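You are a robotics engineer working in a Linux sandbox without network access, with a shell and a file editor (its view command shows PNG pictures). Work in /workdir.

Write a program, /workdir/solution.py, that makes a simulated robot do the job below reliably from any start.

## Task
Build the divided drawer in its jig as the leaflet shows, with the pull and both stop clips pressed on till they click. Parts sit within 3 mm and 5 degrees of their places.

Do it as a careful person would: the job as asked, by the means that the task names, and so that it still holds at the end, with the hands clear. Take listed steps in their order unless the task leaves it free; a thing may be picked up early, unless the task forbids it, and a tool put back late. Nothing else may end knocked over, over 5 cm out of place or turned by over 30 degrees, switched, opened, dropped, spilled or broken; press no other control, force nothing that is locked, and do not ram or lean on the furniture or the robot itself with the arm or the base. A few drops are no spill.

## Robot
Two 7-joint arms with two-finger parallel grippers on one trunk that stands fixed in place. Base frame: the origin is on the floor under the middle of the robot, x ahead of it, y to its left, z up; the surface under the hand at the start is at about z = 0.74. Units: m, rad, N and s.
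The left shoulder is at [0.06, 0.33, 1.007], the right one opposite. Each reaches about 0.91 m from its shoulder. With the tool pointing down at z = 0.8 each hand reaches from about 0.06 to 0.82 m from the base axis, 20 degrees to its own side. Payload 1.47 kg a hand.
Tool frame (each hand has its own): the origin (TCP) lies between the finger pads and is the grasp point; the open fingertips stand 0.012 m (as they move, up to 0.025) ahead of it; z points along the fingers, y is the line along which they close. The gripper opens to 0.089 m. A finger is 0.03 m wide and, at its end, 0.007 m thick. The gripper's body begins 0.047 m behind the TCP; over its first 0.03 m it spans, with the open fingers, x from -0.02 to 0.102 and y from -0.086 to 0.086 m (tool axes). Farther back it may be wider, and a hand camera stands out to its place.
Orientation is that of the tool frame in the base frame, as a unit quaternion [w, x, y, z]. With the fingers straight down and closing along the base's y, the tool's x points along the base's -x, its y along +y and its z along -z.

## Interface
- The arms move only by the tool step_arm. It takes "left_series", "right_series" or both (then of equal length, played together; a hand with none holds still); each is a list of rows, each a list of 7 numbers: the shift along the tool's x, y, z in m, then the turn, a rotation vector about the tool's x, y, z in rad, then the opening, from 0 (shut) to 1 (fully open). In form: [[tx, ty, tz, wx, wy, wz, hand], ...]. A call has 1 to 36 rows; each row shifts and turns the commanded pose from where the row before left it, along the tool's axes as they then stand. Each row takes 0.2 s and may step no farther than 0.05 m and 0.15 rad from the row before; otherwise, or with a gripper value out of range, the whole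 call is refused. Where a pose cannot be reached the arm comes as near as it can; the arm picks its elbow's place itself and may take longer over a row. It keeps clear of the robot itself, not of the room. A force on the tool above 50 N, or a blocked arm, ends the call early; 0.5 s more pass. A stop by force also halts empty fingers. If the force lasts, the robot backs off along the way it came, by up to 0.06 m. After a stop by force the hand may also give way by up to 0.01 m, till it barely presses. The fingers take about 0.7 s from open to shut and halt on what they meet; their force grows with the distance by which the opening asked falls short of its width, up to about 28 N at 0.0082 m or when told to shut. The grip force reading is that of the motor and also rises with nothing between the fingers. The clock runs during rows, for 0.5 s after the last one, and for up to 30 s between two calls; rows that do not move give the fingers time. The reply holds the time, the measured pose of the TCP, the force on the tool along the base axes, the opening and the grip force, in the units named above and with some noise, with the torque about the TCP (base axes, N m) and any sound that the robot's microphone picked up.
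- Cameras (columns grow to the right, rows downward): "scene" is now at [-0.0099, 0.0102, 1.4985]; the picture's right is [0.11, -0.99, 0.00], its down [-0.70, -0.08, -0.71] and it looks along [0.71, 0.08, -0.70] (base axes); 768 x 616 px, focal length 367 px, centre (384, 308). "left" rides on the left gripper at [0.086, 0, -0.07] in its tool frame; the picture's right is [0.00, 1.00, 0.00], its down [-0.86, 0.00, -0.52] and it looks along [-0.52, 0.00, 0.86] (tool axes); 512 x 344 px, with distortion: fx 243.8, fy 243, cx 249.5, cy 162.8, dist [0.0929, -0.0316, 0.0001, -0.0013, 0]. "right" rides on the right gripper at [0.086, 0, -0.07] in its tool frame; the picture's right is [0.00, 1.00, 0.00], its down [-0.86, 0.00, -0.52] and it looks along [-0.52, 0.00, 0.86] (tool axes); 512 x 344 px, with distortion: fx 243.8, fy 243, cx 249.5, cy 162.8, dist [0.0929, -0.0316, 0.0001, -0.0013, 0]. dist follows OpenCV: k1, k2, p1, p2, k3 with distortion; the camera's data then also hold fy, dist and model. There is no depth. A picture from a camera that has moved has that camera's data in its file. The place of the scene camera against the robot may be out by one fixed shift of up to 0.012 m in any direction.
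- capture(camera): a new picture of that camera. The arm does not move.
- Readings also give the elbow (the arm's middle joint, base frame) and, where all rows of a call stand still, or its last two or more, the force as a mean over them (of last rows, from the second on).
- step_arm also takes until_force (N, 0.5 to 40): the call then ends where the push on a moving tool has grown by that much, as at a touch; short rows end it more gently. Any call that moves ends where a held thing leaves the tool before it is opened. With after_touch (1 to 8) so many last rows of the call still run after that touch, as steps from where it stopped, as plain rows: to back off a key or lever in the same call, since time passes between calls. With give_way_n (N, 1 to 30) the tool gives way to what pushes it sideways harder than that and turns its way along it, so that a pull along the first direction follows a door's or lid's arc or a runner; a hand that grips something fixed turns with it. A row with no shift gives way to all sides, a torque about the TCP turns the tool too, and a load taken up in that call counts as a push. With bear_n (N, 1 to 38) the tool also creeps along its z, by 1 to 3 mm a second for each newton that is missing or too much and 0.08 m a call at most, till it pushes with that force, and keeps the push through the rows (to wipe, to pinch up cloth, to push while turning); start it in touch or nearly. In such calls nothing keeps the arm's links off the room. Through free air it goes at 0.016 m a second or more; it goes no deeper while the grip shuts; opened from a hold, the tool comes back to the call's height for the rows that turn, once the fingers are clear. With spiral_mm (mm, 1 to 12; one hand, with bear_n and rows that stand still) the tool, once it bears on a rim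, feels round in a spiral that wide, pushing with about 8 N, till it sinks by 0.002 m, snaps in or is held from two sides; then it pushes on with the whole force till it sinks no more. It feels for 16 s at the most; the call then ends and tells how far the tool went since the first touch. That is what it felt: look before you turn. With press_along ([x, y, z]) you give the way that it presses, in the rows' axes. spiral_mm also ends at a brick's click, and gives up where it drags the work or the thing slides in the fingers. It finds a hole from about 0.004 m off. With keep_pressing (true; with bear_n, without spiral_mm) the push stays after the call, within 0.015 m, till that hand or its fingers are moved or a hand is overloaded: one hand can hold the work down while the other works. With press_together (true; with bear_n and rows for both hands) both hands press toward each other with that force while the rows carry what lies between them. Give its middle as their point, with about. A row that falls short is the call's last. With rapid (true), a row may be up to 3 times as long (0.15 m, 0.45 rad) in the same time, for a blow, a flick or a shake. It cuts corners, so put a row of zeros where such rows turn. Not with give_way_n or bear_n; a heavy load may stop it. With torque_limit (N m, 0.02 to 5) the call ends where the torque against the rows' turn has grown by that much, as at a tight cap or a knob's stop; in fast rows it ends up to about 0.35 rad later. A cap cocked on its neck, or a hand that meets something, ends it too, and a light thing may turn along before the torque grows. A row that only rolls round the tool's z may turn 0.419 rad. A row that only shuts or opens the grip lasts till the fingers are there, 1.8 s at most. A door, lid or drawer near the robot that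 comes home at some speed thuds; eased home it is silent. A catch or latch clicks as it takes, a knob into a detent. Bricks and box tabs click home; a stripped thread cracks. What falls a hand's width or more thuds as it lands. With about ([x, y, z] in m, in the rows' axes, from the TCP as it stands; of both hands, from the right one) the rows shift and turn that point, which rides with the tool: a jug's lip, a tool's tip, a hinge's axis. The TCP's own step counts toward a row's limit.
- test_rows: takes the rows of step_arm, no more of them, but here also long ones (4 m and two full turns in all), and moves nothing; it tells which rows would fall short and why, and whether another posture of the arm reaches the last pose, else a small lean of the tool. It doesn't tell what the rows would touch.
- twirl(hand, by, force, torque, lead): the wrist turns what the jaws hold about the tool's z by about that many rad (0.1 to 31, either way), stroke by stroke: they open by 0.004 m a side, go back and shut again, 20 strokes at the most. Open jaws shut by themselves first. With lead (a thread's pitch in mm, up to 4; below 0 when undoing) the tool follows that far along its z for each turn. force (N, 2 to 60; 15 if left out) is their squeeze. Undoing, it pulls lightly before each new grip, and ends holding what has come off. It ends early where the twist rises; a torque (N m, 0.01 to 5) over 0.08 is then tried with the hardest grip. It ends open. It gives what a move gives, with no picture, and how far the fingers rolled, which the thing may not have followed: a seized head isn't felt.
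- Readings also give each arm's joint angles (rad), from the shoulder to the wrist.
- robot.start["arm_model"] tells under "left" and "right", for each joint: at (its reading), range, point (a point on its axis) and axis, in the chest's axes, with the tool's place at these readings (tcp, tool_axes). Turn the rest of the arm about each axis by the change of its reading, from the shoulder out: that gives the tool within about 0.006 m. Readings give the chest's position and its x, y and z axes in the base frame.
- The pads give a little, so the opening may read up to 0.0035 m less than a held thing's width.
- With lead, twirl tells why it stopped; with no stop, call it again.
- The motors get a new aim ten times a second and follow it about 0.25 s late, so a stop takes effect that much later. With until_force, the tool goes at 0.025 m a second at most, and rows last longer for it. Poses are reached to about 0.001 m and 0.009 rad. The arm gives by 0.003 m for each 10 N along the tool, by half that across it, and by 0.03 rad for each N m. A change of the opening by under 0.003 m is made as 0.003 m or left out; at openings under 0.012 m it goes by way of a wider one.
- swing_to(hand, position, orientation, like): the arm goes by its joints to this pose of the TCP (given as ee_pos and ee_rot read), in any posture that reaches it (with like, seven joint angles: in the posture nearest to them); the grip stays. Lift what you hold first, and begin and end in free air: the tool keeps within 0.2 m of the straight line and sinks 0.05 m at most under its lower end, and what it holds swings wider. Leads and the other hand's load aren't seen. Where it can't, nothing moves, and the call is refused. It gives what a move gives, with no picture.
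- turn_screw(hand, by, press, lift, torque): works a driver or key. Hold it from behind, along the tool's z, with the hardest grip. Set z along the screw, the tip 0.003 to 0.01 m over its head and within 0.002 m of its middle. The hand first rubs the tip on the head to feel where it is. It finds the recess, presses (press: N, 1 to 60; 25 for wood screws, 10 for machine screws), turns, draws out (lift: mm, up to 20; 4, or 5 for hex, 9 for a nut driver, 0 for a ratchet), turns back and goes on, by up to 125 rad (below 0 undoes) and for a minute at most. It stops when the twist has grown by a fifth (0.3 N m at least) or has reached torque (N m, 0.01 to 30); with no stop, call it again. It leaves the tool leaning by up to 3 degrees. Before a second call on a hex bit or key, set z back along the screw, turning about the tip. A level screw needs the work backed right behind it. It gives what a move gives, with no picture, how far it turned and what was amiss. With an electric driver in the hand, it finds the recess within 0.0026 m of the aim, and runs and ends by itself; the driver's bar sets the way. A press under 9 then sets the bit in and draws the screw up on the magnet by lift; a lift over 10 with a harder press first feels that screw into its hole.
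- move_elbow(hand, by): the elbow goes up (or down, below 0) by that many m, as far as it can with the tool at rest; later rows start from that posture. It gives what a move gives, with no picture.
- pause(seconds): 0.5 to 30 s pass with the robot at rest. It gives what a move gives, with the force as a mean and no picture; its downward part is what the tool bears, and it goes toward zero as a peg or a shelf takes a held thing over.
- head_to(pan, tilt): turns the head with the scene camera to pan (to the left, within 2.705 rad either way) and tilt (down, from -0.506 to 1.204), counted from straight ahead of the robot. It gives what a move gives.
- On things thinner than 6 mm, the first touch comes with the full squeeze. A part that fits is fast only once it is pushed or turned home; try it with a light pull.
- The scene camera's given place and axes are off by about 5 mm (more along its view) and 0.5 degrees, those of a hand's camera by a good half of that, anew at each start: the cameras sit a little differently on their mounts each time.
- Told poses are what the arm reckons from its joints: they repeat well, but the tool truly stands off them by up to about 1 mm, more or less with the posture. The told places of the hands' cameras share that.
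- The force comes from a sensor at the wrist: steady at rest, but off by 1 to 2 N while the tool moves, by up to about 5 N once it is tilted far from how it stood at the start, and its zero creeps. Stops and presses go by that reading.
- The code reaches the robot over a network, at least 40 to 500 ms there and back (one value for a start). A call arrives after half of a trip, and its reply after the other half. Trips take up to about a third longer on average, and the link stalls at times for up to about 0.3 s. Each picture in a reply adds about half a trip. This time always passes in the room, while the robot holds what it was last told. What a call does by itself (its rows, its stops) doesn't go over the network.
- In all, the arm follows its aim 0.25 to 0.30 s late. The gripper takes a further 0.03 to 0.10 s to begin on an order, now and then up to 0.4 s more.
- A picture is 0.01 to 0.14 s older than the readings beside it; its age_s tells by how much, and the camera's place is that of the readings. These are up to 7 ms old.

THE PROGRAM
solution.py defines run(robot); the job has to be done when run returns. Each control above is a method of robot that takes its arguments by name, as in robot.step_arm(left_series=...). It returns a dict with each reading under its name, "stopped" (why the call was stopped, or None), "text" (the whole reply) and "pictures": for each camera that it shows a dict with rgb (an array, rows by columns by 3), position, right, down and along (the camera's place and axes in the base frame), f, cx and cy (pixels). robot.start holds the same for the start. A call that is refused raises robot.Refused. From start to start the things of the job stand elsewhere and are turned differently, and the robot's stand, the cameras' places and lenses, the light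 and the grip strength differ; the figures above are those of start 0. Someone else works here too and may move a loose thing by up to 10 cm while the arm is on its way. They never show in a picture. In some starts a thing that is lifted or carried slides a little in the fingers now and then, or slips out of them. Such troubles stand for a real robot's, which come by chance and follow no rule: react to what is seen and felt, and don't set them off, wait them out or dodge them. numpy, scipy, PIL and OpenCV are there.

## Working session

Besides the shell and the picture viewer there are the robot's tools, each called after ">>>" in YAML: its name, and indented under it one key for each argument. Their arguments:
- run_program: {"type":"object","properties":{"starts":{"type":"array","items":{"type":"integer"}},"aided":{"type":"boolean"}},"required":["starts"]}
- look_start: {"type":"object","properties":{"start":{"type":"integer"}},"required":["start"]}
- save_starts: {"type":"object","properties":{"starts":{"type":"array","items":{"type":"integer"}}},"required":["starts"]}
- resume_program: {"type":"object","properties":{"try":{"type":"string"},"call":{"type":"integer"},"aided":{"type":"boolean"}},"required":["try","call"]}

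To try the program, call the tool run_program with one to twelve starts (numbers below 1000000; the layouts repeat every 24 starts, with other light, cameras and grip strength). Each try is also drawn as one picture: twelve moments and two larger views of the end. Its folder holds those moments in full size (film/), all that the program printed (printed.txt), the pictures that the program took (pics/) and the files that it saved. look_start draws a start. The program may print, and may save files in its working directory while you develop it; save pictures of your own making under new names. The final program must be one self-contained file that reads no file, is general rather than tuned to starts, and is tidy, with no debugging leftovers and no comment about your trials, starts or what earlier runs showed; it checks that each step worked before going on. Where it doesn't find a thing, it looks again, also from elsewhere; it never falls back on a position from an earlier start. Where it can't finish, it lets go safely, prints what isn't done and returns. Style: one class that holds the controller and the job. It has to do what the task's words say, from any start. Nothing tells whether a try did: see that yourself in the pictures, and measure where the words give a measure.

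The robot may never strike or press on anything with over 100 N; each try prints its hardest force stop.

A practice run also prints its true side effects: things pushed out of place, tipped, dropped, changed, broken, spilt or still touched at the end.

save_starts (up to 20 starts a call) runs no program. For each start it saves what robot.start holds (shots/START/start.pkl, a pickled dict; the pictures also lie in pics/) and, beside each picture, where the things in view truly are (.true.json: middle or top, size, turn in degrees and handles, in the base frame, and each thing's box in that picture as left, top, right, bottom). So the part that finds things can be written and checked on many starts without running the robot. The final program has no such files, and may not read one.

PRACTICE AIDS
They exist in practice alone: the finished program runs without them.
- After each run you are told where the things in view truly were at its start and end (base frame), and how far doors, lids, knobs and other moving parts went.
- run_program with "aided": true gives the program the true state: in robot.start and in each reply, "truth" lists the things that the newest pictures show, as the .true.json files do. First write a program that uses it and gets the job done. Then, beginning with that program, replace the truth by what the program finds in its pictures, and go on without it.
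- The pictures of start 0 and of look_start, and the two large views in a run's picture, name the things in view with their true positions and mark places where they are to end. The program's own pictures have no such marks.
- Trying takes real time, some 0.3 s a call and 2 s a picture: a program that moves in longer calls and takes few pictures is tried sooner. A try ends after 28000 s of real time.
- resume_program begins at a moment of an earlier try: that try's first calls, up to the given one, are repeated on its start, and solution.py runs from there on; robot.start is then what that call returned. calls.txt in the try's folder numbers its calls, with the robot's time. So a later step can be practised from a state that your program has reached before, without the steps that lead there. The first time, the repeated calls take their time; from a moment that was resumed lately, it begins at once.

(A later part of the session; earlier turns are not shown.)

```bash
cd /workdir && cat src/m_job.py src/n_job.py
```

```text
    # ------------------------------------------------------------------ handling parts

    def approach(self, part, move):
        """Brings the hand to just above a part, looking twice. Returns False if it does not lie as the move was planned."""
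        hand, grasp, site = move.hand, move.grasp, move.start
        joints = self.access(hand, grasp, site)
        top = self.overhead(hand, self.backed_off(part.pose @ grasp.approach, site.rise), self.hand_skin(grasp.opening))
        roomy = self.is_clear(hand, joints, top, self.hand_skin(FULL_OPENING), self.things(), 0.008)
        self.travel(hand, top, joints, FULL_OPENING if roomy else grasp.opening)
        views = [self.see(hand)]
        self.look_at(part, views)
        change = inv(site.pose @ grasp.approach) @ part.pose @ grasp.approach
        change = max(norm(change[:3, 3]) / 0.002, norm(rotation_vector(change)) / 0.05)
        if change > 8 or change > 1 and self.access(hand, grasp, self.origin(part, part.pose, site.others)) is None:
            return False
        self.glide(hand, opening=grasp.opening)
        self.glide(hand, self.backed_off(part.pose @ grasp.approach, site.rise), rest=1)
        if grasp.opening:
            self.look_at(part, views + [self.see(hand)])
        return True

    def take(self, part, move):
        """Lifts a part that has just been grasped free."""
        hand = move.hand
        part.stood, part.clicked, low = part.pose, False, self.aim[hand]
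        if move.act == self.seat:
            self.note_held(part)
        if self.lift(hand, move.start.rise, pace=0.008, until_force=15):
            self.glide(hand, low, pace=0.004)
            self.let_go(part, part.stood)
            self.forget(part)
            raise Setback(f"the {part.name} is stuck")

    def shove(self, part, move):
        """Slides a part along with the fingertips."""
        hand, behind = move.hand, part.pose @ move.grasp.pose
        if not self.glide(hand, behind, pace=0.004, until_force=4):
            self.glide(hand, shift(*move.way) @ behind, pace=0.004, until_force=6)
        way = (self.aim[hand] - behind)[:2, 3]
        part.pose = shift(*way) @ part.pose
        self.glide(hand, shift(*-unit(move.way) * 0.002) @ self.aim[hand])
        self.glide(hand, self.backed_off(self.aim[hand], move.start.rise), pace=0.008)
        self.forget(part)
        if norm(way) < 0.02:
            raise Setback(f"the {part.name} does not budge")

    def close_on(self, part, hand, grasp, pose, start):
        """Feels its way in from a start to a grasp on a part at a pose, and shuts the fingers."""
        self.settle(hand, start)
        start, way = self.aim[hand], (pose @ grasp.approach - start)[:3, 3]
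        blocked = self.glide(hand, shift(*way) @ start, pace=0.004, until_force=6)
        if not blocked:
            self.glide(hand, rest=1)
            miss = inv(self.tool(hand)) @ pose @ grasp.approach
            self.glide(hand, opening=0, rest=2)
        if blocked or not self.holds(hand, grasp):
            self.glide(hand, opening=grasp.opening, rest=1)
            self.glide(hand, start)
            if part.hand is None:
                self.forget(part)
            raise Setback(f"the grasp on the {part.name} failed")
        part.grip = shift(miss[0, 3], 0, miss[2, 3]) @ twist(rotation_vector(miss) * [0, 1, 0]) @ inv(grasp.pose)
        part.hand, part.grasp = hand, grasp

    def pass_over(self, part, move):
        """The other hand takes over a panel in the air, and stands it on the bench."""
        giver, taker, grasp = move.hand, other_hand(move.hand), move.second
        self.rise(giver)
        self.swing(giver, move.meeting @ inv(part.grip))
        self.glide(taker, opening=0.07)
        self.swing(taker, move.meeting @ grasp.pose @ shift(z=-0.08))
        self.glide(taker, rest=1)
        views = [self.see(hand) for hand in HANDS]
        guess = self.locate(part, [self.tool(giver) @ part.grip], views, spread(6, 1, 6, 1, 8, 1), (), self.tool(giver), (8, 4, 2))[0]
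        part.grip = inv(self.tool(giver)) @ guess.pose
        self.glide(taker, opening=grasp.opening + 0.008)
        self.close_on(part, taker, grasp, guess.pose, guess.pose @ grasp.pose @ shift(z=-0.045))
        self.glide(giver, opening=move.grasp.opening, rest=2)
        self.glide(giver, self.aim[giver] @ shift(z=-0.08))
        self.put_down(part, move)

    def bring(self, part, site):
        """Carries the held part to above a site: low, so that it has not far to fall, or else high over all things."""
        hand, end = part.hand, self.access(part.hand, part.grasp, site)
        self.park(other_hand(hand))
        lines = [] if end is None else self.lines(part, self.middle(part, site.pose))[:12]
        poses = next(filter(None, (self.skim(part, line, end, haste) for line in lines for haste in (1, 2))), None)
        if poses is None:
            self.travel(hand, self.overhead(hand, shift(z=site.rise + 0.015) @ site.pose @ inv(part.grip), self.load(hand)), end)
        elif self.follow(hand, poses, 0.02, rest=1):
            raise Setback(f"the {hand} arm was stopped on its way")

    def let_go(self, part, rest):
        hand = part.hand
        self.glide(hand, opening=part.grasp.opening, rest=2)
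        part.hand, part.pose = None, rest
        self.glide(hand, self.backed_off(self.aim[hand], 0.035), pace=0.01, rest=1)

    def put_down(self, part, move):
        """Sets the held part on the bench, feeling for it. Unless it simply stands there, it has to be looked at anew."""
        site = move.goal
        self.bring(part, site)
        self.settle(part.hand, shift(z=0.025) @ site.pose @ inv(part.grip))
        part.tried.append(Record(hand=part.hand, tool=site.pose @ part.grasp.pose, taking=False))
        if not self.lift(part.hand, -0.036, pace=0.0015, until_force=3):
            self.bare[norm(self.bare[:, :2] - self.middle(part, site.pose)[:2], axis=1) < 0.04, 2] = 0
            raise Setback(f"the {part.name} found nothing to stand on")
        self.let_go(part, site.pose if site.rest is None else site.rest)
        if max(tilt(site.pose), tilt(part.pose)) > 1:
            self.forget(part)

    def put_aside(self, part):
        """Sets a held part down at a free place: upright if it can, else as it was taken up."""
        things, hand = self.things(), part.hand
        self.rise(hand)
        sites = (site for rest in RESTS[part.kind] for place in self.free_places(part, things)
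                 if (self.resting(part.kind, place, 0, *rest) @ part.grasp.pose)[2, 2] < -0.35
                 for site in self.berths(part, place, things, [rest]) if self.access(hand, part.grasp, site) is not None)
        self.put_down(part, Record(goal=next(sites, None) or self.site(part, part.stood, things)))
        if part.pose is not None:
            self.forget(part)

    def hops(self, seat):
        """Small shifts of a seat at which to feel for the way in, the nearest first."""
        steps = sorted(itertools.product(range(-4, 5), repeat=2), key=lambda step: np.hypot(1.1 * step[0], step[1]))
        return [shift(*turn("z", heading(seat))[:3, :2] @ step * MM) @ seat for step in steps]

    def insert(self, part, seat):
        """Feels the held part into its seat and pushes it home. Returns how far it still seems to stand proud."""
        hand, grip = part.hand, part.grip
        self.glide(hand, shift(z=part.drop + 0.02) @ seat @ inv(part.grip), rest=1)
        for count, hop in enumerate(self.hops(seat)[:45 if part.misfits else 25]):
            if count % 4 == 0:
                self.look_at_held(part)
            if norm(rotation_vector(grip @ inv(part.grip))) > 0.15:
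                break
            tool = hop @ inv(part.grip)
            self.settle(hand, shift(z=part.drop + (0.008 if part.kind == "long divider" else 0.004)) @ tool)
            above = self.aim[hand]
            proud = self.push_home(part, hand, tool)
            if proud < (0.012 if part.drop > 0.03 else 0.0025):
                return proud
            self.glide(hand, above, pace=0.008)
        part.misfits += 1
        self.shake()
        raise Setback(f"the {part.name} did not go in")

    def push_home(self, part, hand, tool):
        def proud():
            return (self.tool(hand) - tool)[2, 3]
        if not self.lift(hand, part.drop - proud() - 0.009, pace=0.001, until_force=3) or proud() < part.drop - 0.003:
            self.lift(hand, -proud() - 0.006, pace=0.001 if part.kind in PRESS_POINTS else 0.003, until_force=8)
        return proud()

    def press_on(self, part, hand, force):
        """Presses on a part with shut fingertips, up to a force or a click. Returns whether it is home."""
        top = np.array(PRESS_POINTS.get(part.kind, (0, 0, self.shapes[part.kind].size[2] / MM))) * MM
        for extra in range(0, 30, 5):
            tool = self.aim[hand] @ turn("y", extra)
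            tip = [-0.0156 * np.clip(tool[2, 0] / 0.08, -1, 1), 0, self.fingertip(0)]
            tool[:3, 3] = carry(part.pose, top[None])[0] - tool[:3, :3] @ tip
            if min(self.slack(hand, tool), self.slack(hand, shift(z=0.014) @ tool)) > -0.002:
                break
        clicks = self.clicks
        self.glide(hand, shift(z=0.014) @ tool, opening=0, rest=2)
        self.settle(hand, shift(z=0.014) @ tool)
        above, unloaded = self.aim[hand], self.force(hand)
        self.lift(hand, -0.014, pace=0.002, until_force=4)
        for _ in range(12):
            if self.clicks > clicks or (self.force(hand) - unloaded)[2] > force or self.lift(hand, -0.003, pace=0.001):
                break
        home = self.clicks > clicks if part.kind in PRESS_POINTS else (self.tool(hand) - tool)[2, 3] < 0.002
        self.glide(hand, above, pace=0.004)
        return home

    def set_upright(self, part, seat):
        """Nudges a wall that was set in aslant upright, with the back of the near finger as the fingers open."""
        hand, start = part.hand, self.aim[part.hand]
        self.glide(hand, opening=part.grasp.width + 0.004, rest=1)
        outward = -seat.rest[:3, 1]
        axis = np.cross(outward, [0, 0, 1])
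        way = 0.037 * np.radians(seat.slant) + 0.012
        for extra in range(0, 16):
            end = twist(axis * np.radians(extra)) @ start
            end[:3, 3] = start[:3, 3] + outward * (way - 0.025 * np.radians(extra)) + [0, 0, 0.003]
            if min(self.slack(hand, end), self.slack(hand, shift(z=0.035) @ end)) > -0.003:
                break
        part.grasp.opening = part.grasp.width + 0.024
        self.glide(hand, opening=part.grasp.opening, rest=1)
        self.glide(hand, end, pace=0.002, until_force=4)

    def seat(self, part, move):
        """Puts the held part into the drawer, presses it home and sees that it sits there."""
        hand, seat, clicks = part.hand, move.goal, self.clicks
        self.bring(part, seat)
        home = self.insert(part, seat.pose) < 0.0025
        if seat.slant:
            self.set_upright(part, seat)
        self.let_go(part, seat.rest)
        if part.kind in PRESS_POINTS:
            home = part.clicked = self.clicks > clicks or self.press_on(part, hand, 39)
        elif not home:
            home = self.press_on(part, hand, 8)
        self.rise(hand)
        self.glide(hand, opening=0.06, rest=2)
        part.done = home and self.is_seated(part, [self.register(self.see(hand))])
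        if not part.done:
            self.forget(part)
            raise Setback(f"the {part.name} does not sit right")

    def make_move(self, part, move):
        """Carries out a move. A way of taking the part that fails is not tried again soon."""
        try:
            if not self.approach(part, move):
                return
            if not move.act:
                self.shove(part, move)
                return
            self.close_on(part, move.hand, move.grasp, part.pose, self.backed_off(part.pose @ move.grasp.approach, move.start.rise))
        except Setback:
            part.tried.append(Record(hand=move.hand, tool=move.start.pose @ move.grasp.approach, taking=True))
            raise
        self.take(part, move)
        move.act(part, move)

    # ------------------------------------------------------------------ the job

    def survey(self):
        """Finds the jig, the leaflet, the bench's rim and all parts, and how the three cameras truly sit."""
        self.bench.pose = shift(z=BENCH + 0.06)
        for pan, down in ((-0.1, 0.85), (0.15, 0.95), (-0.4, 0.75), (0.4, 0.75)):
            self.now = self.robot.head_to(pan=pan, tilt=down)
            self.overview = self.glance()
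            pose = self.spot_felt(self.overview)
            if pose is not None:
                break
        else:
            raise Setback("the jig is nowhere to be seen")
        self.jig, *inside = (self.add_fixture(kind, pose) for kind in ("jig", "bottom", "felt"))
        leaflet = self.add_fixture("leaflet", self.spot_leaflet([self.overview]))
        self.map_bench(self.overview)
        felts, racks = [], {}
        for hand, side in zip(HANDS, (1, -1)):
            views = self.inspect(self.middle(inside[1]), 0.25, 2, [hand])
            for opening in (0.05, 0.02):
                self.glide(hand, opening=opening, rest=2)
                views.append(self.see(hand))
            self.calibrate(hand, views)
            felts += views[:-2]
            racks[side] = self.inspect(carry(pose, np.array([[0, 0.3 * side, 0.06]]))[0], 0.24, 3, [hand])
        pose = self.measure_felt(felts)
        for thing in [self.jig] + inside:
            thing.pose = pose
        self.bench.pose = shift(z=BENCH)
        self.spot_panels(racks)
        self.correct_head(self.overview)
        self.map_bench(self.overview)
        leaflet.pose = self.spot_leaflet([self.overview], leaflet.pose)
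        for part in self.parts:
            if part.pose is None:
                part.seen = pose
                self.find(part, self.overview, [] if part.kind == "pull" else felts + racks[1] + racks[-1])
        for first, second in itertools.combinations(self.parts, 2):
            if (first.kind, first.colour) == (second.kind, second.colour) and (
                    (first.pose - second.pose)[:3, 3] @ (pose @ (first.place - second.place))[:3, 3] < 0):
                first.pose, second.pose = second.pose, first.pose
        self.noted(self.overview)

    def move_ahead(self):
        """A loose part that the growing drawer would put out of reach, and a move that shifts it beforehand."""
        for part in self.parts:
            if part.kind not in PANELS and not part.done and part.planned is not part.pose:
                part.planned, later = part.pose, self.things_before(part)
                move = not self.next_move(part, later) and (self.next_move(part, self.things(), later) or self.shoving_move(part))
                if move:
                    return part, move
        return None

    def choose(self):
        """The part to move next, and its move. What hinders the next one in turn, where it lies or belongs, goes aside."""
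        part = next(part for part in self.parts if not part.done)
        ahead = part.kind in PANELS and self.move_ahead()
        if ahead:
            return ahead
        move = self.next_move(part, self.things())
        if not move or sum(tried.taking for tried in part.tried) > 1:
            for other in self.parts:
                if not (other.done or other is part) and any(self.clearance(part.kind, pose, [other]) < 0.025
                                                             for pose in (part.pose, self.jig.pose @ part.place)):
                    aside = self.next_move(other, self.things(), self.things_before(other))
                    if aside:
                        return other, aside
        return part, move or self.shoving_move(part)

    def advance(self):
        """Makes the next move, after a look over the bench."""
        for part in self.parts:
            if part.hand:
                self.put_aside(part)
        self.review()
        if any(part.shaken and part.done for part in self.parts):
            self.check_drawer()
        part = next(part for part in self.parts if not part.done)
        if part.shaken:
            self.remeasure(part)
        if (part.clicked or part.kind not in PRESS_POINTS) and self.misplacement(part, part.pose) < (
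                0.7 if part.kind == "bin" else 1.2):
            part.pose, part.done = self.jig.pose @ part.place, True
            return
        part, move = self.choose()
        if not move:
            part.tried = []
            self.forget(part)
            raise Setback(f"no hand gets at the {part.name}")
        self.make_move(part, move)

    def check_drawer(self):
        """Looks at the drawer from all sides. What does not sit right is to be done again."""
        middle = self.jig.pose[:3, 3] + [0, 0, 0.06]
        views = [self.register(view) for hand in HANDS for view in self.inspect(middle, 0.22, 2, [hand])]
        for part in (part for part in self.parts if part.done):
            part.shaken = False
            if views and not self.is_seated(part, views):
                self.question(part, self.glance())

    def build(self):
        """Does the whole job. It gives up where the same trouble keeps coming back."""
        self.survey()
        troubles = {}
        for _ in range(90):
            try:
                self.advance()
                if all(part.done for part in self.parts):
                    self.check_drawer()
            except (Setback, self.robot.Refused) as setback:
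                troubles[str(setback)] = troubles.get(str(setback), 0) + 1
                if troubles[str(setback)] > 4:
                    raise Setback(setback) from setback
            if all(part.done for part in self.parts):
                return
        raise Setback("it took too many moves")

    def stand_clear(self):
        """Sets down what the hands still hold, and draws them back."""
        for hand in HANDS:
            with suppress(Setback, self.robot.Refused):
                if self.held(hand):
                    self.put_aside(self.held(hand))
            with suppress(Setback, self.robot.Refused):
                if self.held(hand):
                    self.lift(hand, -0.3, pace=0.004, until_force=3)
                    self.let_go(self.held(hand), None)
                self.park(hand)


def run(robot):
    builder = DrawerBuilder(robot)
    try:
        builder.build()
    except (Setback, robot.Refused) as trouble:
        missing = ", ".join(part.name for part in builder.parts if not part.done)
        print(f"Not finished, because {trouble}. Not fitted: {missing}.")
    else:
        print("The drawer is built.")
    builder.stand_clear()
```

```bash
cd /workdir && cat dev/watch.py dev/drop.py dev/harness.py
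```

```text
import sys; sys.path.insert(0,'/workdir/dev')
from harness import *
import plan_test as PT
NAME={'front':'drawer front','back':'drawer back','side':'drawer side','short divider':'short divider','long divider':'long divider','bin':'drawer bin','pull':'edge pull','clip':'stop clip'}
def r1(x): return np.round(x,1)
class Watch(DrawerBuilder):
    """only logs; the truth never reaches the logic"""
    def see(s,c):
        f=sys._getframe(1); names=[]
        while f and len(names)<3:
            if f.f_code.co_filename.endswith('whole.py') and not f.f_code.co_name.startswith('<'): names.append(f.f_code.co_name+(':'+f.f_locals['part'].name if hasattr(f.f_locals.get('part'),'name') else ''))
            f=f.f_back
        s.robot.tag=' < '.join(names); v=super().see(c); p=s.robot.pics[-1]; v.index=len(s.robot.pics)-1
        p['world']=[(t.name,t.kind,t.pose,t.hand,getattr(t,'grip',None)) for t in s.fixtures+s.parts]; p['mounts']=dict(s.mounts); p['extra']={t.name:(t.seen,t.stood,t.done) for t in s.parts}
        for t in p['truth'] or (): s.known=[u for u in getattr(s,'known',[]) if not(u['name']==t['name'] and norm(np.subtract(u['centre'],t['centre']))<.02)]+[t]
        return v
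    def err(s,part,pose,fresh=True):
        if pose is None: return 'no pose'
        c=s.middle(part,pose); L=[t for t in (s.robot.truth if fresh else getattr(s,'known',[])) or () if t['name']==NAME[part.kind]]
        o='at %s yaw %.1f tilt %.1f'%(np.round(c*1e3),heading(pose),tilt(pose))
        if not L: return o+' (no truth)'
        t=min(L,key=lambda t:norm(t['centre']-c))
        return o+' | truth-est %s yaw %s tilt %s'%(r1((t['centre']-c)*1e3),t['yaw'],t['tilt'])
    def likeness(s,*a):
        r=super().likeness(*a); s.last=r; return r
    def survey(s):
        super().survey(); log('SURVEY jig',r1(s.jig.pose[:3,3]*1e3),r1(heading(s.jig.pose)),'t%.0f'%s.now['time'])
        for p in s.parts: log('  S',p.name,s.err(p,p.pose,False))
    def calibrate(s,h,v):
        r=super().calibrate(h,v); log('CALIB',h,round(r,2),r1(s.mounts[h][:3,3]*1e3),r1(np.degrees(rotation_vector(s.mounts[h])))); return r
    def spot_leaflet(s,*a):
        r=super().spot_leaflet(*a); log('LEAFLET',r if r is None else (r1(r[:3,3]*1e3),r1(heading(r)))); return r
    def identify(s,part,place,views):
        t0=time.process_time(); g=super().identify(part,place,views); log('IDENT',part.name,'from',np.round(place*1e3),'pics',[v.index for v in views],'score %.2f'%g.score,s.err(part,g.pose),'cpu %.0f'%(time.process_time()-t0)); return g
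    def look_at(s,part,views):
        old=part.pose
        try: super().look_at(part,views)
        finally: log('LOOK',part.name,len(views),'score %.2f'%s.last[0],'moved',r1((s.middle(part,part.pose if part.pose is not None else part.seen)-s.middle(part,old))*1e3),s.err(part,part.pose))
    def look_at_held(s,part):
        old=part.grip; super().look_at_held(part); d=part.grip@inv(old)
        log('HELD',part.name,'slide',r1(d[:3,3]*1e3),r1(np.degrees(rotation_vector(d))),s.err(part,s.tool(part.hand)@part.grip))
    def is_seated(s,part,views):
        r=super().is_seated(part,views); log('SEATED' if r else 'FAIL NOT SEATED',part.name,'score %.2f'%s.guess.score,'mis %.2f'%s.misplacement(part,s.guess.pose),s.err(part,s.jig.pose@part.place),'t%.0f'%s.now['time']); return r
    def remeasure(s,part):
        old=part.pose; super().remeasure(part); log('REMEASURE',part.name,'score %.2f'%s.guess.score,'moved',r1((part.pose-old)[:3,3]*1e3),s.err(part,part.pose))
    def locate(s,*a,**k):
        r=super().locate(*a,**k); s.guess=r[0] if r else None; return r
    def forget(s,part): log('FORGET',part.name,'by',sys._getframe(1).f_code.co_name); super().forget(part)
    def make_move(s,part,move):
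        log('MOVE',part.name,PT.describe(s,part,move)); super().make_move(part,move)
    def advance(s):
        try: super().advance()
        except (Setback,s.robot.Refused) as e: log('SETBACK',e); raise
def run(robot,cls=Watch):
    R=Spy(robot); b=cls(R)
    try:
        try: b.build(); log('BUILT t%.0f'%b.now['time']); print('built')
        except (Setback,robot.Refused) as e: log('FAIL gave up',e); print('gave up',e)
        b.stand_clear()
    except Exception: log(traceback.format_exc()); print('ERR',traceback.format_exc()[-300:])
    R.save()
"""practice only: lets parts fall on the way, to try the recovery"""
from watch import *
import watch
CHANCE=.5; KINDS=None
class Drop(Watch):
    rng=None; armed=None; dropped=(); fails=None
    def bring(s,part,site):
        s.rng=s.rng or np.random.default_rng(int(abs(s.robot.start['pictures']['scene']['f'])*1e4+SEED))
        if part.name not in s.dropped and (not KINDS or part.kind in KINDS):
            s.dropped+=(part.name,)
            if s.rng.random()<CHANCE: s.armed=s.rng.uniform(0,.8)
        try: super().bring(part,site)
        finally: s.armed=None; s.carrying=False
    def carry_leg(s,*a):
        s.carrying=True; return super().carry_leg(*a)
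    carrying=False
    def follow(s,hand,poses,pace,rest=0,**o):
        if s.armed is None or not s.carrying or len(poses)<3: return super().follow(hand,poses,pace,rest,**o)
        k=max(1,int(s.armed*len(poses))); s.armed=None; real=s.robot.step_arm; w=s.width(hand); part=s.held(hand)
        def step(**kw):
            del s.robot.__dict__['step_arm']
            rows=[list(r) for r in kw[hand+'_series']][:min(k,28)+3]
            for r in rows[-3:]: r[6]=min(1,(w+.008)/FULL_OPENING)
            rows+=[[0]*6+[rows[-1][6]],[0]*7,[0]*7,[0]*7]
            r=dict(real(**{hand+'_series':rows})); r['stopped']='dropped'; log('NOTE dropped',part.name,'at',np.round((s.middle(part,s.tool(hand)@part.grip)-s.jig.pose[:3,3])*1e3)); return r
        s.robot.step_arm=step
        return super().follow(hand,poses,pace,rest,**o)
    def advance(s):
        try: super().advance()
        except Setback as e:
            m=str(e); s.fails=s.fails or {}; s.fails[m]=s.fails.get(m,0)+1
            if s.fails[m]>=(2 if 'no hand' in m else 1 if 'nowhere' in m else 4) and not any(p.hand for p in s.parts):
                p=next((p for p in s.parts if m.endswith('the '+p.name) or 'the %s '%p.name in m),None)
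                if p:
                    log('FAIL SKIP',p.name); s.parts.remove(p); s.fails[m]=0
                    if 'no hand' in m: s.add_fixture(p.kind,p.seen).done=False
                    return
            raise
SEED=0
def run(robot): watch.run(robot,Drop)
"""dev only: logs every call, keeps pictures, subclasses the builder"""
import resource,sys,pickle,time,traceback,glob,os; sys.path.insert(0,'/workdir/dev')
import numpy as np, build, cv2
from scipy.optimize import least_squares
G=build.load(); globals().update({k:v for k,v in G.items() if not k.startswith('__')})
np.set_printoptions(precision=1,suppress=True,linewidth=200)
LOG=open('log.txt','a') if not os.getcwd().startswith('/workdir') or 'runs' in os.getcwd() else sys.stdout
def log(*a): print(*a,file=LOG,flush=True)
class Spy:
    def __init__(s,robot):
        s.r=robot; s.Refused=robot.Refused; s.start=dict(robot.start); s.pics=[]; s.now=robot.start; s.truth=robot.start.get('truth'); s.n=0; s.tag=''; s.cap=1900
    def __getattr__(s,name):
        def call(**kw):
            s.n+=1
            if s.n>s.cap: raise RuntimeError('call cap')
            try: r=getattr(s.r,name)(**kw)
            except s.Refused as e: log(s.n,name,'REFUSED',e,np.round(np.multiply(kw.get('position',0),1e3)),np.round(kw.get('like',0),2).tolist()); raise
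            if r.get('pictures') and r.get('truth') is not None: s.truth=r['truth']
            if name=='capture':
                c=kw['camera']; p=dict(r['pictures'][c]); del p['rgb']; p.update(cam=c,tag=s.tag,n=s.n,truth=r.get('truth'),now={k:v for k,v in s.now.items() if k not in('pictures','text','truth','arm_model')})
                s.pics.append(p); log(s.n,'pic',len(s.pics)-1,c,s.tag,'rss%d'%(resource.getrusage(0).ru_maxrss/1e3),time.strftime('%H:%M:%S'))
                if len(s.pics)%20==0: s.save()
            else:
                s.now=r; h=kw.get('hand') or ('left' if 'left_series' in kw else 'right')
                extra=[('STOP:touch' if 'as much as was asked' in l else l) for l in r['text'].split('\n') if l and not l.startswith(('left_','right_','time','chest','head','left joints','right joints'))]
                o={k:v for k,v in kw.items() if k not in('hand','left_series','right_series','position','orientation','like')}
                log(s.n,name[:5],h[0],len(kw.get(h+'_series',())),'t%.0f'%r['time'],np.array(r[h+'_ee_pos'])*1e3,'F',np.array(r.get(h+'_mean force',r[h+'_ft_force'])),'w%.1f'%(r[h+'_grip_width']*1e3),o or '',*extra,*(['T',np.round(np.array(r[h+'_ft_torque'])*100)] if 'until_force' in kw else []))
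            return r
        return call
    def save(s): pickle.dump(dict(pics=s.pics,start={k:v for k,v in s.start.items() if k!='pictures'}),open('pics.pkl','wb'))
```

```bash
cd /workdir && cat src/f_view.py src/g_fit.py src/h_survey.py
```

```text
    # ------------------------------------------------------------------ cameras

    @staticmethod
    def camera_pose(picture):
        pose = shift(*picture["position"])
        pose[:3, :3] = Rotation.from_matrix(np.transpose([picture[key] for key in ("right", "down", "along")])).as_matrix()
        return pose

    def see(self, camera):
        return self.make_view(camera, self.robot.capture(camera=camera)["pictures"][camera])

    def make_view(self, camera, picture):
        """A picture freed of distortion, with its camera's true pose and the pixels that no finger covers."""
        lens = np.array([[picture["f"], 0, picture["cx"]], [0, picture.get("fy", picture["f"]), picture["cy"]], [0, 0, 1]])
        rgb, distortion = np.asarray(picture["rgb"], np.float32), np.array(picture.get("dist", np.zeros(5)), float)
        maps = cv2.initUndistortRectifyMap(lens, distortion, None, lens, rgb.shape[1::-1], cv2.CV_32FC1)
        free = cv2.remap(np.ones(rgb.shape[:2], np.uint8), *maps, cv2.INTER_NEAREST)
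        view = Record(camera=camera, pose=self.camera_pose(picture) @ self.mounts[camera], lens=lens, maps={},
                      image=np.clip(cv2.remap(rgb, *maps, cv2.INTER_CUBIC, borderMode=cv2.BORDER_REPLICATE), 0, 255))
        if camera in HANDS:
            view.tool, view.opening = self.camera_pose(picture) @ inv(self.cameras[camera]), self.width(camera)
            free[self.cover(view, view.tool, self.finger_boxes(view.opening)) > 0] = 0
        view.free = cv2.erode(free, np.ones((5, 5), np.uint8), borderValue=0, borderType=cv2.BORDER_CONSTANT) > 0
        view.tints = self.tints(view)
        return view

    def tints(self, view):
        """For each colour, how likely each pixel is to have it. The bare bench sets the white balance."""
        red, green, blue = np.log(cv2.GaussianBlur(view.image, (0, 0), 0.8) + 4).transpose(2, 0, 1)
        tones = np.dstack([red - green, blue - green, np.maximum(np.maximum(red, green), blue)])
        places = np.c_[self.bare[:, :2], np.full(len(self.bare), BENCH + MM)][self.bare[:, 2] > 0.02]
        places = places[self.pick(view.free, self.project(view, places)[0])]
        places = places[~self.hidden(view.pose[:3, 3], places, self.things())]
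        if len(places) > 40 or view.camera not in self.balance:
            samples = self.pick(tones, self.project(view, places)[0]) if len(places) else tones[view.free]
            self.balance[view.camera] = np.median(samples, axis=0)
        view.tones = tones = tones - self.balance[view.camera]
        odds = {}
        for colour, (*middle, angle, along, across, bright) in COLOURS.items():
            axes = np.float32(turn("z", angle)[:3, :3] / [along, across, bright])
            odds[colour] = (1 + (((tones - np.float32(middle)) @ axes) ** 2).sum(2) / 8) ** -5.5 / (along * across * bright)
        odds["bench"] *= 3
        total = sum(odds.values()) + 0.05
        return {colour: np.float16(value / total) for colour, value in odds.items()}

    @staticmethod
    def project(view, points):
        """Pixels and depths of points."""
        local = (points - view.pose[:3, 3]) @ (view.pose[:3, :3] @ view.lens.T)
        return local[..., :2] / np.maximum(local[..., 2:], 0.005), local[..., 2]

    @staticmethod
    def cast(view, pixels, height):
        """The points at a height that pixels show."""
        rays = np.c_[pixels, np.ones(len(pixels))] @ inv(view.lens).T @ view.pose[:3, :3].T
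        return view.pose[:3, 3] + rays * (height - view.pose[2, 3]) / np.minimum(rays[:, 2:], -1e-3)

    @staticmethod
    def pick(image, pixels):
        """An image's values at the nearest pixels; those outside get the values of its border."""
        columns, rows = (np.clip(pixels[..., k] + 0.5, 0, image.shape[1 - k] - 1).astype(int) for k in (0, 1))
        return image[rows, columns]

    def cover(self, view, pose, boxes):
        """The pixels that boxes cover."""
        mask = np.zeros(view.image.shape[:2], np.uint8)
        for box in boxes:
            pixels, depths = self.project(view, carry(pose, np.array(list(itertools.product(*box.reshape(3, 2))))))
            if depths.max() > 0.02:
                cv2.fillConvexPoly(mask, cv2.convexHull(np.round(pixels * 4).astype(np.int32)), 1, shift=2)
        return mask

    def hidden(self, eye, points, things):
        """Which of the points are hidden from an eye by one of the things."""
        hidden = np.zeros(len(points), bool)
        for thing in (thing for thing in things if thing.kind not in ("trunk", "bench")):
            shape, inward = self.shapes[thing.kind], inv(thing.pose)
            start = carry(inward, eye[None])[0]
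            rays = carry(inward, points) - start + 1e-12
            rows = np.arange(len(points))
            for cells in (np.c_[shape.middle - shape.size / 2, shape.middle + shape.size / 2].reshape(1, 6), shape.cells):
                ends = (cells.reshape(-1, 3, 2) - start[:, None]) / rays[rows, None, :, None]
                enter, leave = ends.min(3).max(2), ends.max(3).min(2)
                rows = rows[((enter < leave) & (leave > 0) & (enter < 1 - 0.0006 / norm(rays[rows], axis=1)[:, None])).any(1)]
            hidden[rows] = True
        return hidden

    def viewpoints(self, hand, target, distance, count, things):
        """Tool poses from which a hand's camera sees a point, as unlike each other as may be."""
        found, skin = [], self.hand_skin(FULL_OPENING)
        for lean, facing in itertools.product((5, 20, 35, 50), range(0, 360, 30)):
            tool = turn("z", facing) @ turn("y", -lean) @ turn("x", 180)
            camera = tool @ self.cameras[hand]
            for extra in (0, 0.05, 0.1, 0.17):
                eye = target - (distance + extra) * camera[:3, 2]
                tool[:3, 3] = eye - camera[:3, 3]
                joints, top = self.solve(hand, tool), self.overhead(hand, tool, skin)
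                if (joints is not None and joints[3] < 2.7 and self.solve(hand, top, joints) is not None
                        and all(self.is_clear(hand, joints, pose, skin, things, 0.025) for pose in (tool, top))):
                    cost = lean / 400 + abs(joints[6]) / 50 + 3 * extra + 0.5 * self.hidden(eye, target[None], things)[0]
                    found.append(Record(tool=tool, joints=joints, along=camera[:3, 2], cost=cost))
                    break
        chosen = []
        while found and len(chosen) < count:
            chosen.append(max(found, key=lambda spot: -spot.cost + min(
                [0.7] + [norm(spot.along - other.along) for other in chosen])))
            found = [spot for spot in found if norm(spot.along - chosen[-1].along) > 0.15]
        return sorted(chosen, key=lambda spot: spot.joints[6])

    # ------------------------------------------------------------------ fitting shapes to pictures

    def trace(self, view, edges, spacing):
        """Points along edges, about `spacing` pixels apart in a view, and the edges' directions there."""
        lengths = norm(edges[:, 1] - edges[:, 0], axis=1)
        counts = np.ceil(np.clip(lengths / 0.0007, 1, 200)).astype(int)
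        owner = np.repeat(np.arange(len(edges)), counts)
        shares = (np.arange(len(owner)) - (np.cumsum(counts) - counts)[owner] + 0.5) / counts[owner]
        steps = ((edges[:, 1] - edges[:, 0]) / counts[:, None])[owner]
        points = edges[owner, 0] + steps * (shares * counts[owner])[:, None]
        pixels, depths = self.project(view, points)
        sizes = norm(self.project(view, points + steps)[0] - pixels, axis=1)
        inner = (0.5 - np.abs(shares - 0.5)) * counts[owner] * sizes > 1
        shown = inner & (depths > 0.03) & (np.abs(pixels / view.image.shape[1::-1] - 0.5) < 0.49).all(1)
        weights = shown * np.minimum(sizes / spacing * np.clip(60 / (sizes * counts[owner] + 1), 1, 4) ** 0.5, 1)
        chosen = np.diff(np.floor(np.cumsum(weights)), prepend=0) > 0
        return points[chosen], unit(steps[chosen])

    def outline(self, view, thing, others=(), spacing=4.0):
        """The points of a thing's edges that a view shows. Where they are its rim, it lies to their left."""
        eye = view.pose[:3, 3]
        points, along = self.trace(view, carry(thing.pose, self.shapes[thing.kind].edges), spacing)
        facing = ~self.hidden(eye, points, [thing])
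        points, along = points[facing], along[facing]
        shown = self.pick(view.free, self.project(view, points)[0]) & ~self.hidden(eye, points, others)
        points, along = points[shown], along[shown]
        across = unit(np.cross(along, points - eye)) * 0.004 * norm(points - eye, axis=1, keepdims=True)
        left, right = self.hidden(eye, eye + 9 * (np.vstack([points + across, points - across]) - eye), [thing]).reshape(2, -1)
        return Record(view=view, points=points, along=np.where(left[:, None], along, -along), rim=left != right,
                      missing=np.sum(~shown))

    def measure(self, view, points, along, reach):
        """For points on edges: how far (pixels) the picture's nearest clear edge lies to their left, how clear
        it is, and by how many pixels a shift of the point would take it to the left."""
        pixels, depths = self.project(view, points)
        ahead = unit(self.project(view, points + along * 1e-4)[0] - pixels)
        left = np.c_[ahead[:, 1], -ahead[:, 0]]
        steps = np.arange(-reach - 1, reach + 1.1, 0.5)
        grid = (pixels[:, None] + steps[:, None] * left[:, None]).astype(np.float32)
        colours = np.mean([cv2.remap(view.image, grid + np.float32(k * ahead[:, None]), None, cv2.INTER_CUBIC)
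                           for k in (-1, 0, 1)], axis=0)
        slopes = norm(colours[:, 2:] - colours[:, :-2], axis=2)
        clarity = slopes[:, 1:-1] / (colours.mean((1, 2))[:, None] + 60) * 25
        peaks = (slopes[:, 1:-1] >= slopes[:, 2:]) & (slopes[:, 1:-1] > slopes[:, :-2])
        best = np.argmax(peaks * clarity / (1 + 0.5 * clarity) * np.exp(-(steps[2:-2] / reach) ** 2), axis=1)
        rows = np.arange(len(points))
        before, peak, after = (slopes[rows, best + k] for k in range(3))
        misses = steps[best + 2] + np.clip(0.25 * (after - before) / (2 * peak - before - after + 1e-6), -0.25, 0.25)
        gains = np.c_[left, -(left * pixels).sum(1)] @ view.lens @ view.pose[:3, :3].T / depths[:, None]
        return misses, (peaks * clarity ** 2 / (1 + clarity ** 2))[rows, best], gains

    def align(self, outlines, frame, doubt, reaches=(3, 2, 1.5), play=0.0):
        """The motion that lays outlines on their pictures' edges, and the share of their points that then lie on one.

        `doubt` is how far they may be off along and about the frame's axes; each camera may be off by `play`.
        """
        outlines = [outline for outline in outlines if len(outline.points)]
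        if not outlines:
            return np.eye(4), 0.0
        scale = np.r_[doubt, np.full(3 * len(outlines), play + 1e-7)]
        state = np.zeros(len(scale))
        for reach in reaches:
            motion, shifts = nudges(frame, state[None, :6])[0], state[6:].reshape(-1, 3)
            blocks = []
            for k, outline in enumerate(outlines):
                points = carry(motion, outline.points) + shifts[k]
                misses, clarity, gains = self.measure(outline.view, points, outline.along @ motion[:3, :3].T, reach)
                slopes = np.zeros((len(points), len(outlines) + 2, 3))
                slopes[:, 0], slopes[:, 1] = gains @ frame[:3, :3], np.cross(points - frame[:3, 3], gains) @ frame[:3, :3]
                slopes[:, k + 2] = gains
                blocks.append(np.c_[misses, clarity, slopes.reshape(len(points), -1) * scale])
            table = np.vstack(blocks)
            misses, clarity, slopes = table[:, 0], table[:, 1], table[:, 2:]
            step = np.zeros(len(scale))
            for width in (reach, reach / 2, reach / 3, reach / 3):
                weights = clarity / (1 + ((misses - slopes @ step) / width) ** 2) ** 2
                step = np.linalg.solve(slopes.T * weights @ slopes + np.eye(len(scale)),
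                                       slopes.T @ (weights * misses) - state / scale)
            state += step * scale
        return nudges(frame, state[None, :6])[0], np.mean(clarity * (np.abs(misses - slopes @ step) < 0.8))

    def cues(self, view, colour, blur):
        """Maps, blurred by so many pixels, of the edges' doubled direction, and of a colour's slope and presence."""
        if "edges" not in view.maps:
            smooth = cv2.GaussianBlur(view.image, (0, 0), 0.7)
            dx, dy = cv2.Scharr(smooth, -1, 1, 0) / 32, cv2.Scharr(smooth, -1, 0, 1) / 32
            doubled = (dx * dx - dy * dy + 2j * dx * dy).sum(2)
            slope, normal = np.sqrt(np.abs(doubled)), np.exp(0.5j * np.angle(doubled))
            rows, columns = np.indices(slope.shape)
            sides = [cv2.remap(slope, np.float32(columns + k * normal.real), np.float32(rows + k * normal.imag),
                               cv2.INTER_LINEAR) for k in (-1, 1)]
            clarity = slope / (smooth.mean(2) + 60) * 40
            edges = normal ** 2 * (slope >= np.maximum(*sides)) * view.free * clarity ** 2 / (1 + clarity ** 2)
            view.maps["edges"] = np.float32(np.dstack([edges.real, edges.imag]))
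        if (colour, blur) not in view.maps:
            for key in list(view.maps)[1:-3]:
                del view.maps[key]
            edges = cv2.GaussianBlur(view.maps["edges"], (0, 0), blur) * 2.5 * blur
            tint = cv2.GaussianBlur(np.float32(view.tints[colour]), (0, 0), blur)
            slopes = np.dstack(np.gradient(tint)[::-1]) * 2.5 * blur
            maps = np.dstack([edges / np.maximum(norm(edges, axis=2, keepdims=True), 1), slopes, tint])
            view.maps[colour, blur] = np.pad(np.float16(maps[1:-1, 1:-1]), ((1, 1), (1, 1), (0, 0)))
        return view.maps[colour, blur]

    def likeness(self, outlines, colour, motions, blur):
        """How well the outlines of a thing of some colour match their pictures after each of these motions."""
        total, count = np.zeros(len(motions)), 0
        for outline in outlines:
            view = outline.view
            count += np.sum(outline.rim) + 0.3 * outline.missing + 3
            pixels, ahead = (self.project(view, carry(motions, points))[0]
                             for points in (outline.points, outline.points + outline.along * 1e-4))
            dx, dy = np.moveaxis(unit(ahead - pixels), 2, 0)
            cosine, sine, right, down, tint = np.moveaxis(np.float32(self.pick(self.cues(view, colour, blur), pixels)), 2, 0)
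            total += (cosine * (dy * dy - dx * dx) - 2 * sine * dx * dy
                      + np.where(outline.rim, right * dy - down * dx + np.minimum(tint, 0.4), -0.25)).sum(1)
        return total / count

    def climb(self, guess, outlines, colour, doubt, blur, rounds):
        """Improves the `motion` by which a guess moves its outlines, in its `frame`, by random steps."""
        pixel = min(norm(outline.view.pose[:3, 3] - guess.frame[:3, 3]) / outline.view.lens[0, 0] for outline in outlines)
        finest = np.minimum(0.4 * blur * pixel / np.repeat([1, guess.size], 3), doubt)
        for _ in range(rounds):
            sizes = finest * (1.5 * doubt / finest) ** (self.chance.random((100, 6)) ** 2)
            steps = self.chance.normal(size=(100, 6)) * sizes * (self.chance.random((100, 6)) < 0.5)
            steps[0] = 0
            trials = guess.motion + steps
            scores = (self.likeness(outlines, colour, nudges(guess.frame, trials), blur)
                      - 0.01 * ((trials / doubt) ** 2).sum(1))
            guess.motion, guess.score = trials[np.argmax(scores)], scores.max()

    def locate(self, part, seeds, views, doubt, others, frame=None, blurs=(3, 1.5)):
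        """Guesses at a part's pose that start from seeds and match the views, the best first.

        `doubt` is how far a seed may be off, in the given frame or else in a level one at the part's middle.
        """
        shape, guesses = self.shapes[part.kind], []
        for seed in seeds:
            level = shift(*carry(seed, shape.middle[None])[0]) @ turn("z", heading(seed))
            guesses.append(Record(kind=part.kind, pose=seed, seed=seed, frame=level if frame is None else frame,
                                  motion=np.zeros(6), size=shape.size.max() / 2))
        for blur in blurs:
            for guess in guesses:
                outlines = [self.outline(view, guess, others if len(guesses) < 12 else (), 2 * blur) for view in views]
                undo = guess.seed @ inv(guess.pose)
                for outline in outlines:
                    outline.points, outline.along = carry(undo, outline.points), outline.along @ undo[:3, :3].T
                self.climb(guess, outlines, part.colour, doubt, blur, 3 if len(guesses) > 11 else 12)
                guess.pose = nudges(guess.frame, guess.motion[None])[0] @ guess.seed
            guesses = sorted(guesses, key=lambda guess: -guess.score)[:max(4, len(guesses) // 4)]
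        for guess in guesses:
            outlines = [self.outline(view, guess, others, 2) for view in views]
            guess.pose = self.align(outlines, guess.frame, doubt, (2, 1.5), MM)[0] @ guess.pose
            guess.outlines = [self.outline(view, guess, others, 2) for view in views]
            guess.score = self.likeness(guess.outlines, part.colour, np.eye(4)[None], 1.5)[0]
        return sorted(guesses, key=lambda guess: -guess.score)

    # ------------------------------------------------------------------ getting to know the bench

    def finger_outlines(self, hand, views, motion):
        """The fingers' outlines in views, all in the tool's frame, after a motion of the fingers."""
        outlines = []
        for view in views:
            own = Record(pose=inv(view.tool) @ view.pose, lens=view.lens, image=view.image, tints=view.tints, free=True, maps={})
            edges = np.array(FINGER_EDGES[int(view.opening > 0.055):]) * MM + [0, view.opening / 2, self.fingertip(view.opening)]
            points, along = self.trace(own, carry(motion, np.vstack([edges, edges[:, ::-1] * [1, -1, 1]])), 2)
            outlines.append(Record(view=own, points=points, along=along, rim=np.ones(len(points), bool), missing=0))
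        return outlines

    def calibrate(self, hand, views):
        """Finds how a hand's camera truly sits, from where it sees the fingers at several openings."""
        guess, doubt = Record(frame=np.eye(4), motion=np.zeros(6), size=0.05), spread(3, 3, 3, 0.2, 0.2, 0.2)
        outlines = self.finger_outlines(hand, views, np.eye(4))
        for blur in (4, 2):
            self.climb(guess, outlines, "finger", doubt, blur, 15)
        motion = nudges(guess.frame, guess.motion[None])[0]
        correction, share = self.align(self.finger_outlines(hand, views, motion), guess.frame, doubt)
        camera = inv(views[0].tool) @ views[0].pose
        change = inv(camera) @ inv(correction @ motion) @ camera
        self.mounts[hand] = self.mounts[hand] @ change
        for view in views:
            view.pose = view.pose @ change
        return share

    def patches(self, view, mask, height, things=()):
        """The patches of a mask that none of the things covers: their places at a height over the bench, and areas."""
        mask = np.uint8(mask & view.free)
        for thing in things:
            if thing.kind not in ("bench", "trunk"):
                mask[cv2.dilate(self.cover(view, thing.pose, self.shapes[thing.kind].cells), np.ones((3, 3))) > 0] = 0
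        count, labels, stats, middles = cv2.connectedComponentsWithStats(cv2.morphologyEx(mask, cv2.MORPH_OPEN, np.ones((3, 3))))
        found = []
        for label in range(1, count):
            place, right, down = self.cast(view, middles[label] + [[0, 0], [1, 0], [0, 1]], BENCH + height)
            found.append(Record(place=place, area=stats[label, cv2.CC_STAT_AREA] * norm(np.cross(right - place, down - place)),
                                points=self.cast(view, np.argwhere(labels == label)[:, ::-1], BENCH + height)))
        return found

    def spot_felt(self, view):
        """The pose of the jig, from the felt of the drawer's bottom that lies in it, or None."""
        felt = Record(kind="felt", colour="felt")
        for patch in self.patches(view, view.tints["felt"] > 0.5, 0.0137):
            if 0.6 < patch.area / np.prod(self.shapes["felt"].size[:2]) < 1.3:
                narrow = np.linalg.eigh(np.cov(patch.points[:, :2].T))[1][:, 0]
                seed = shift(*patch.place[:2], BENCH) @ turn("z", np.degrees(np.arctan(narrow[1] / narrow[0])))
                guess = self.locate(felt, [seed], [view], spread(10, 10, 0, 0, 0, 4), ())[0]
                if guess.score > 0.8:
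                    return guess.pose
        return None

    def spot_leaflet(self, views, near=None):
        """The pose of the leaflet, which leans back somewhere behind the jig, or None."""
        seeds = [near] if near is not None else [
            self.jig.pose @ shift(x, y) @ turn("z", yaw - 90) @ turn("x", -29)
            for x in (0.14, 0.19, 0.24, 0.29) for y in np.arange(-0.3, 0.31, 0.05) for yaw in (-12, 12)]
        guess = self.locate(Record(kind="sheet", colour="white"), seeds, views, spread(25, 25, 0, 0, 0, 10),
                            [thing for thing in self.things() if thing.kind != "leaflet"], blurs=(6, 3, 1.5))[0]
        return guess.pose if guess.score > 0.45 else None

    def measure_felt(self, views):
        """The pose of the jig from close views. The felt's rim shows best in hue alone."""
        felt = self.locate(Record(kind="felt", colour="felt"), [self.jig.pose], views, spread(15, 15, 0, 0, 0, 1), (),
                           blurs=(10, 5, 2))[0]
        if felt.score < 0.8:
            raise Setback("the drawer's bottom is not where the head saw it")
        hues = [Record(**{**vars(view), "image": 128 + 600 * view.tones[..., [0, 0, 0]]}) for view in views]
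        outlines = [self.outline(view, felt, (), 2) for view in hues]
        return self.align(outlines, felt.pose, spread(3, 3, 0, 0, 0, 0.5), (4, 4, 3), MM)[0] @ felt.pose

    def spot_panels(self, views):
        """Finds the panels, which stand in racks on both sides of the jig. Long ones are sought first."""
        for part in sorted((part for part in self.parts if part.kind in PANELS), key=lambda part: -self.shapes[part.kind].size[0]):
            guesses = []
            for side, group in views.items():
                taken = [(inv(self.jig.pose) @ thing.pose)[1, 3] for thing in self.things() if thing.kind == "rack"]
                seeds = [self.jig.pose @ shift(0, y, 0.004) for y in side * np.arange(0.2, 0.5, 0.008)
                         if all(abs(y - other) > 0.028 for other in taken)]
                guesses += self.locate(part, seeds, group, spread(15, 4, 0, 0, 0, 1), self.things())[:1]
                guesses[-1].views = group
            best = max(guesses, key=lambda guess: guess.score)
            best = self.locate(part, [best.pose, best.pose @ turn("z", 180)], best.views, spread(5, 1, 0, 0, 0, 0.5),
                               self.things(), blurs=(1.5,))[0]
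            if best.score > 0.4:
                part.pose = best.pose
                self.add_fixture("rack", best.pose)

    def map_bench(self, view):
        """Lists places on the bench's top, each with its distance from the rim, which is dark and square to the jig."""
        xs, ys = np.arange(-0.6, 0.47, 0.005), np.arange(-1, 1, 0.005)
        grid = carry(self.jig.pose, np.stack(np.meshgrid(xs, ys, 0, indexing="ij"), -1)[:, :, 0])
        brightness = self.pick(view.tones[..., 2], self.project(view, grid)[0])
        along = np.median(brightness[:, np.abs(grid[0, :, 1]) < 0.15], axis=1)
        across = np.percentile(brightness[np.abs(xs - 0.1) < 0.3], 70, axis=0)
        front = max([xs[0], *xs[(along < -0.15) & (xs < -0.16)]])
        rim = ys[across < np.maximum(ndimage.median_filter(across, 41) - 0.1, -0.3)]
        right, left = max([ys[0], *rim[rim < -0.5]]), min([ys[-1], *rim[rim > 0.5]])
        room = np.minimum.outer(np.minimum(xs - front, xs[-1] - xs), np.minimum(ys - right, left - ys)) - 0.005
        table = np.dstack([grid[..., :2], room])[::2, ::2].reshape(-1, 3)
        self.bare = table[table[:, 2] > 0]
        self.bare_tree = cKDTree(self.bare[:, :2])

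    def correct_head(self, view):
        """Finds how the head's camera truly sits, from the things whose places the hands have measured."""
        felt = next(thing for thing in self.fixtures if thing.kind == "felt")
        moved = self.locate(Record(kind="felt", colour="felt"), [felt.pose], [view], spread(12, 12, 12, 0, 0, 0.3), (),
                            blurs=(6, 3, 1.5))[0].pose @ inv(felt.pose)
        known = [thing for thing in self.things() if thing is felt or thing.kind in PANELS + ("bin",)]
        for reaches in ((3, 2), (1.5, 1.5)):
            change = inv(view.pose) @ inv(moved) @ view.pose
            self.mounts["scene"], view.pose = self.mounts["scene"] @ change, view.pose @ change
            outlines = [self.outline(view, thing, self.things(), 3) for thing in known]
            moved = self.align(outlines, self.jig.pose, spread(3, 3, 6, 0.4, 0.4, 0.4), reaches)[0]
```

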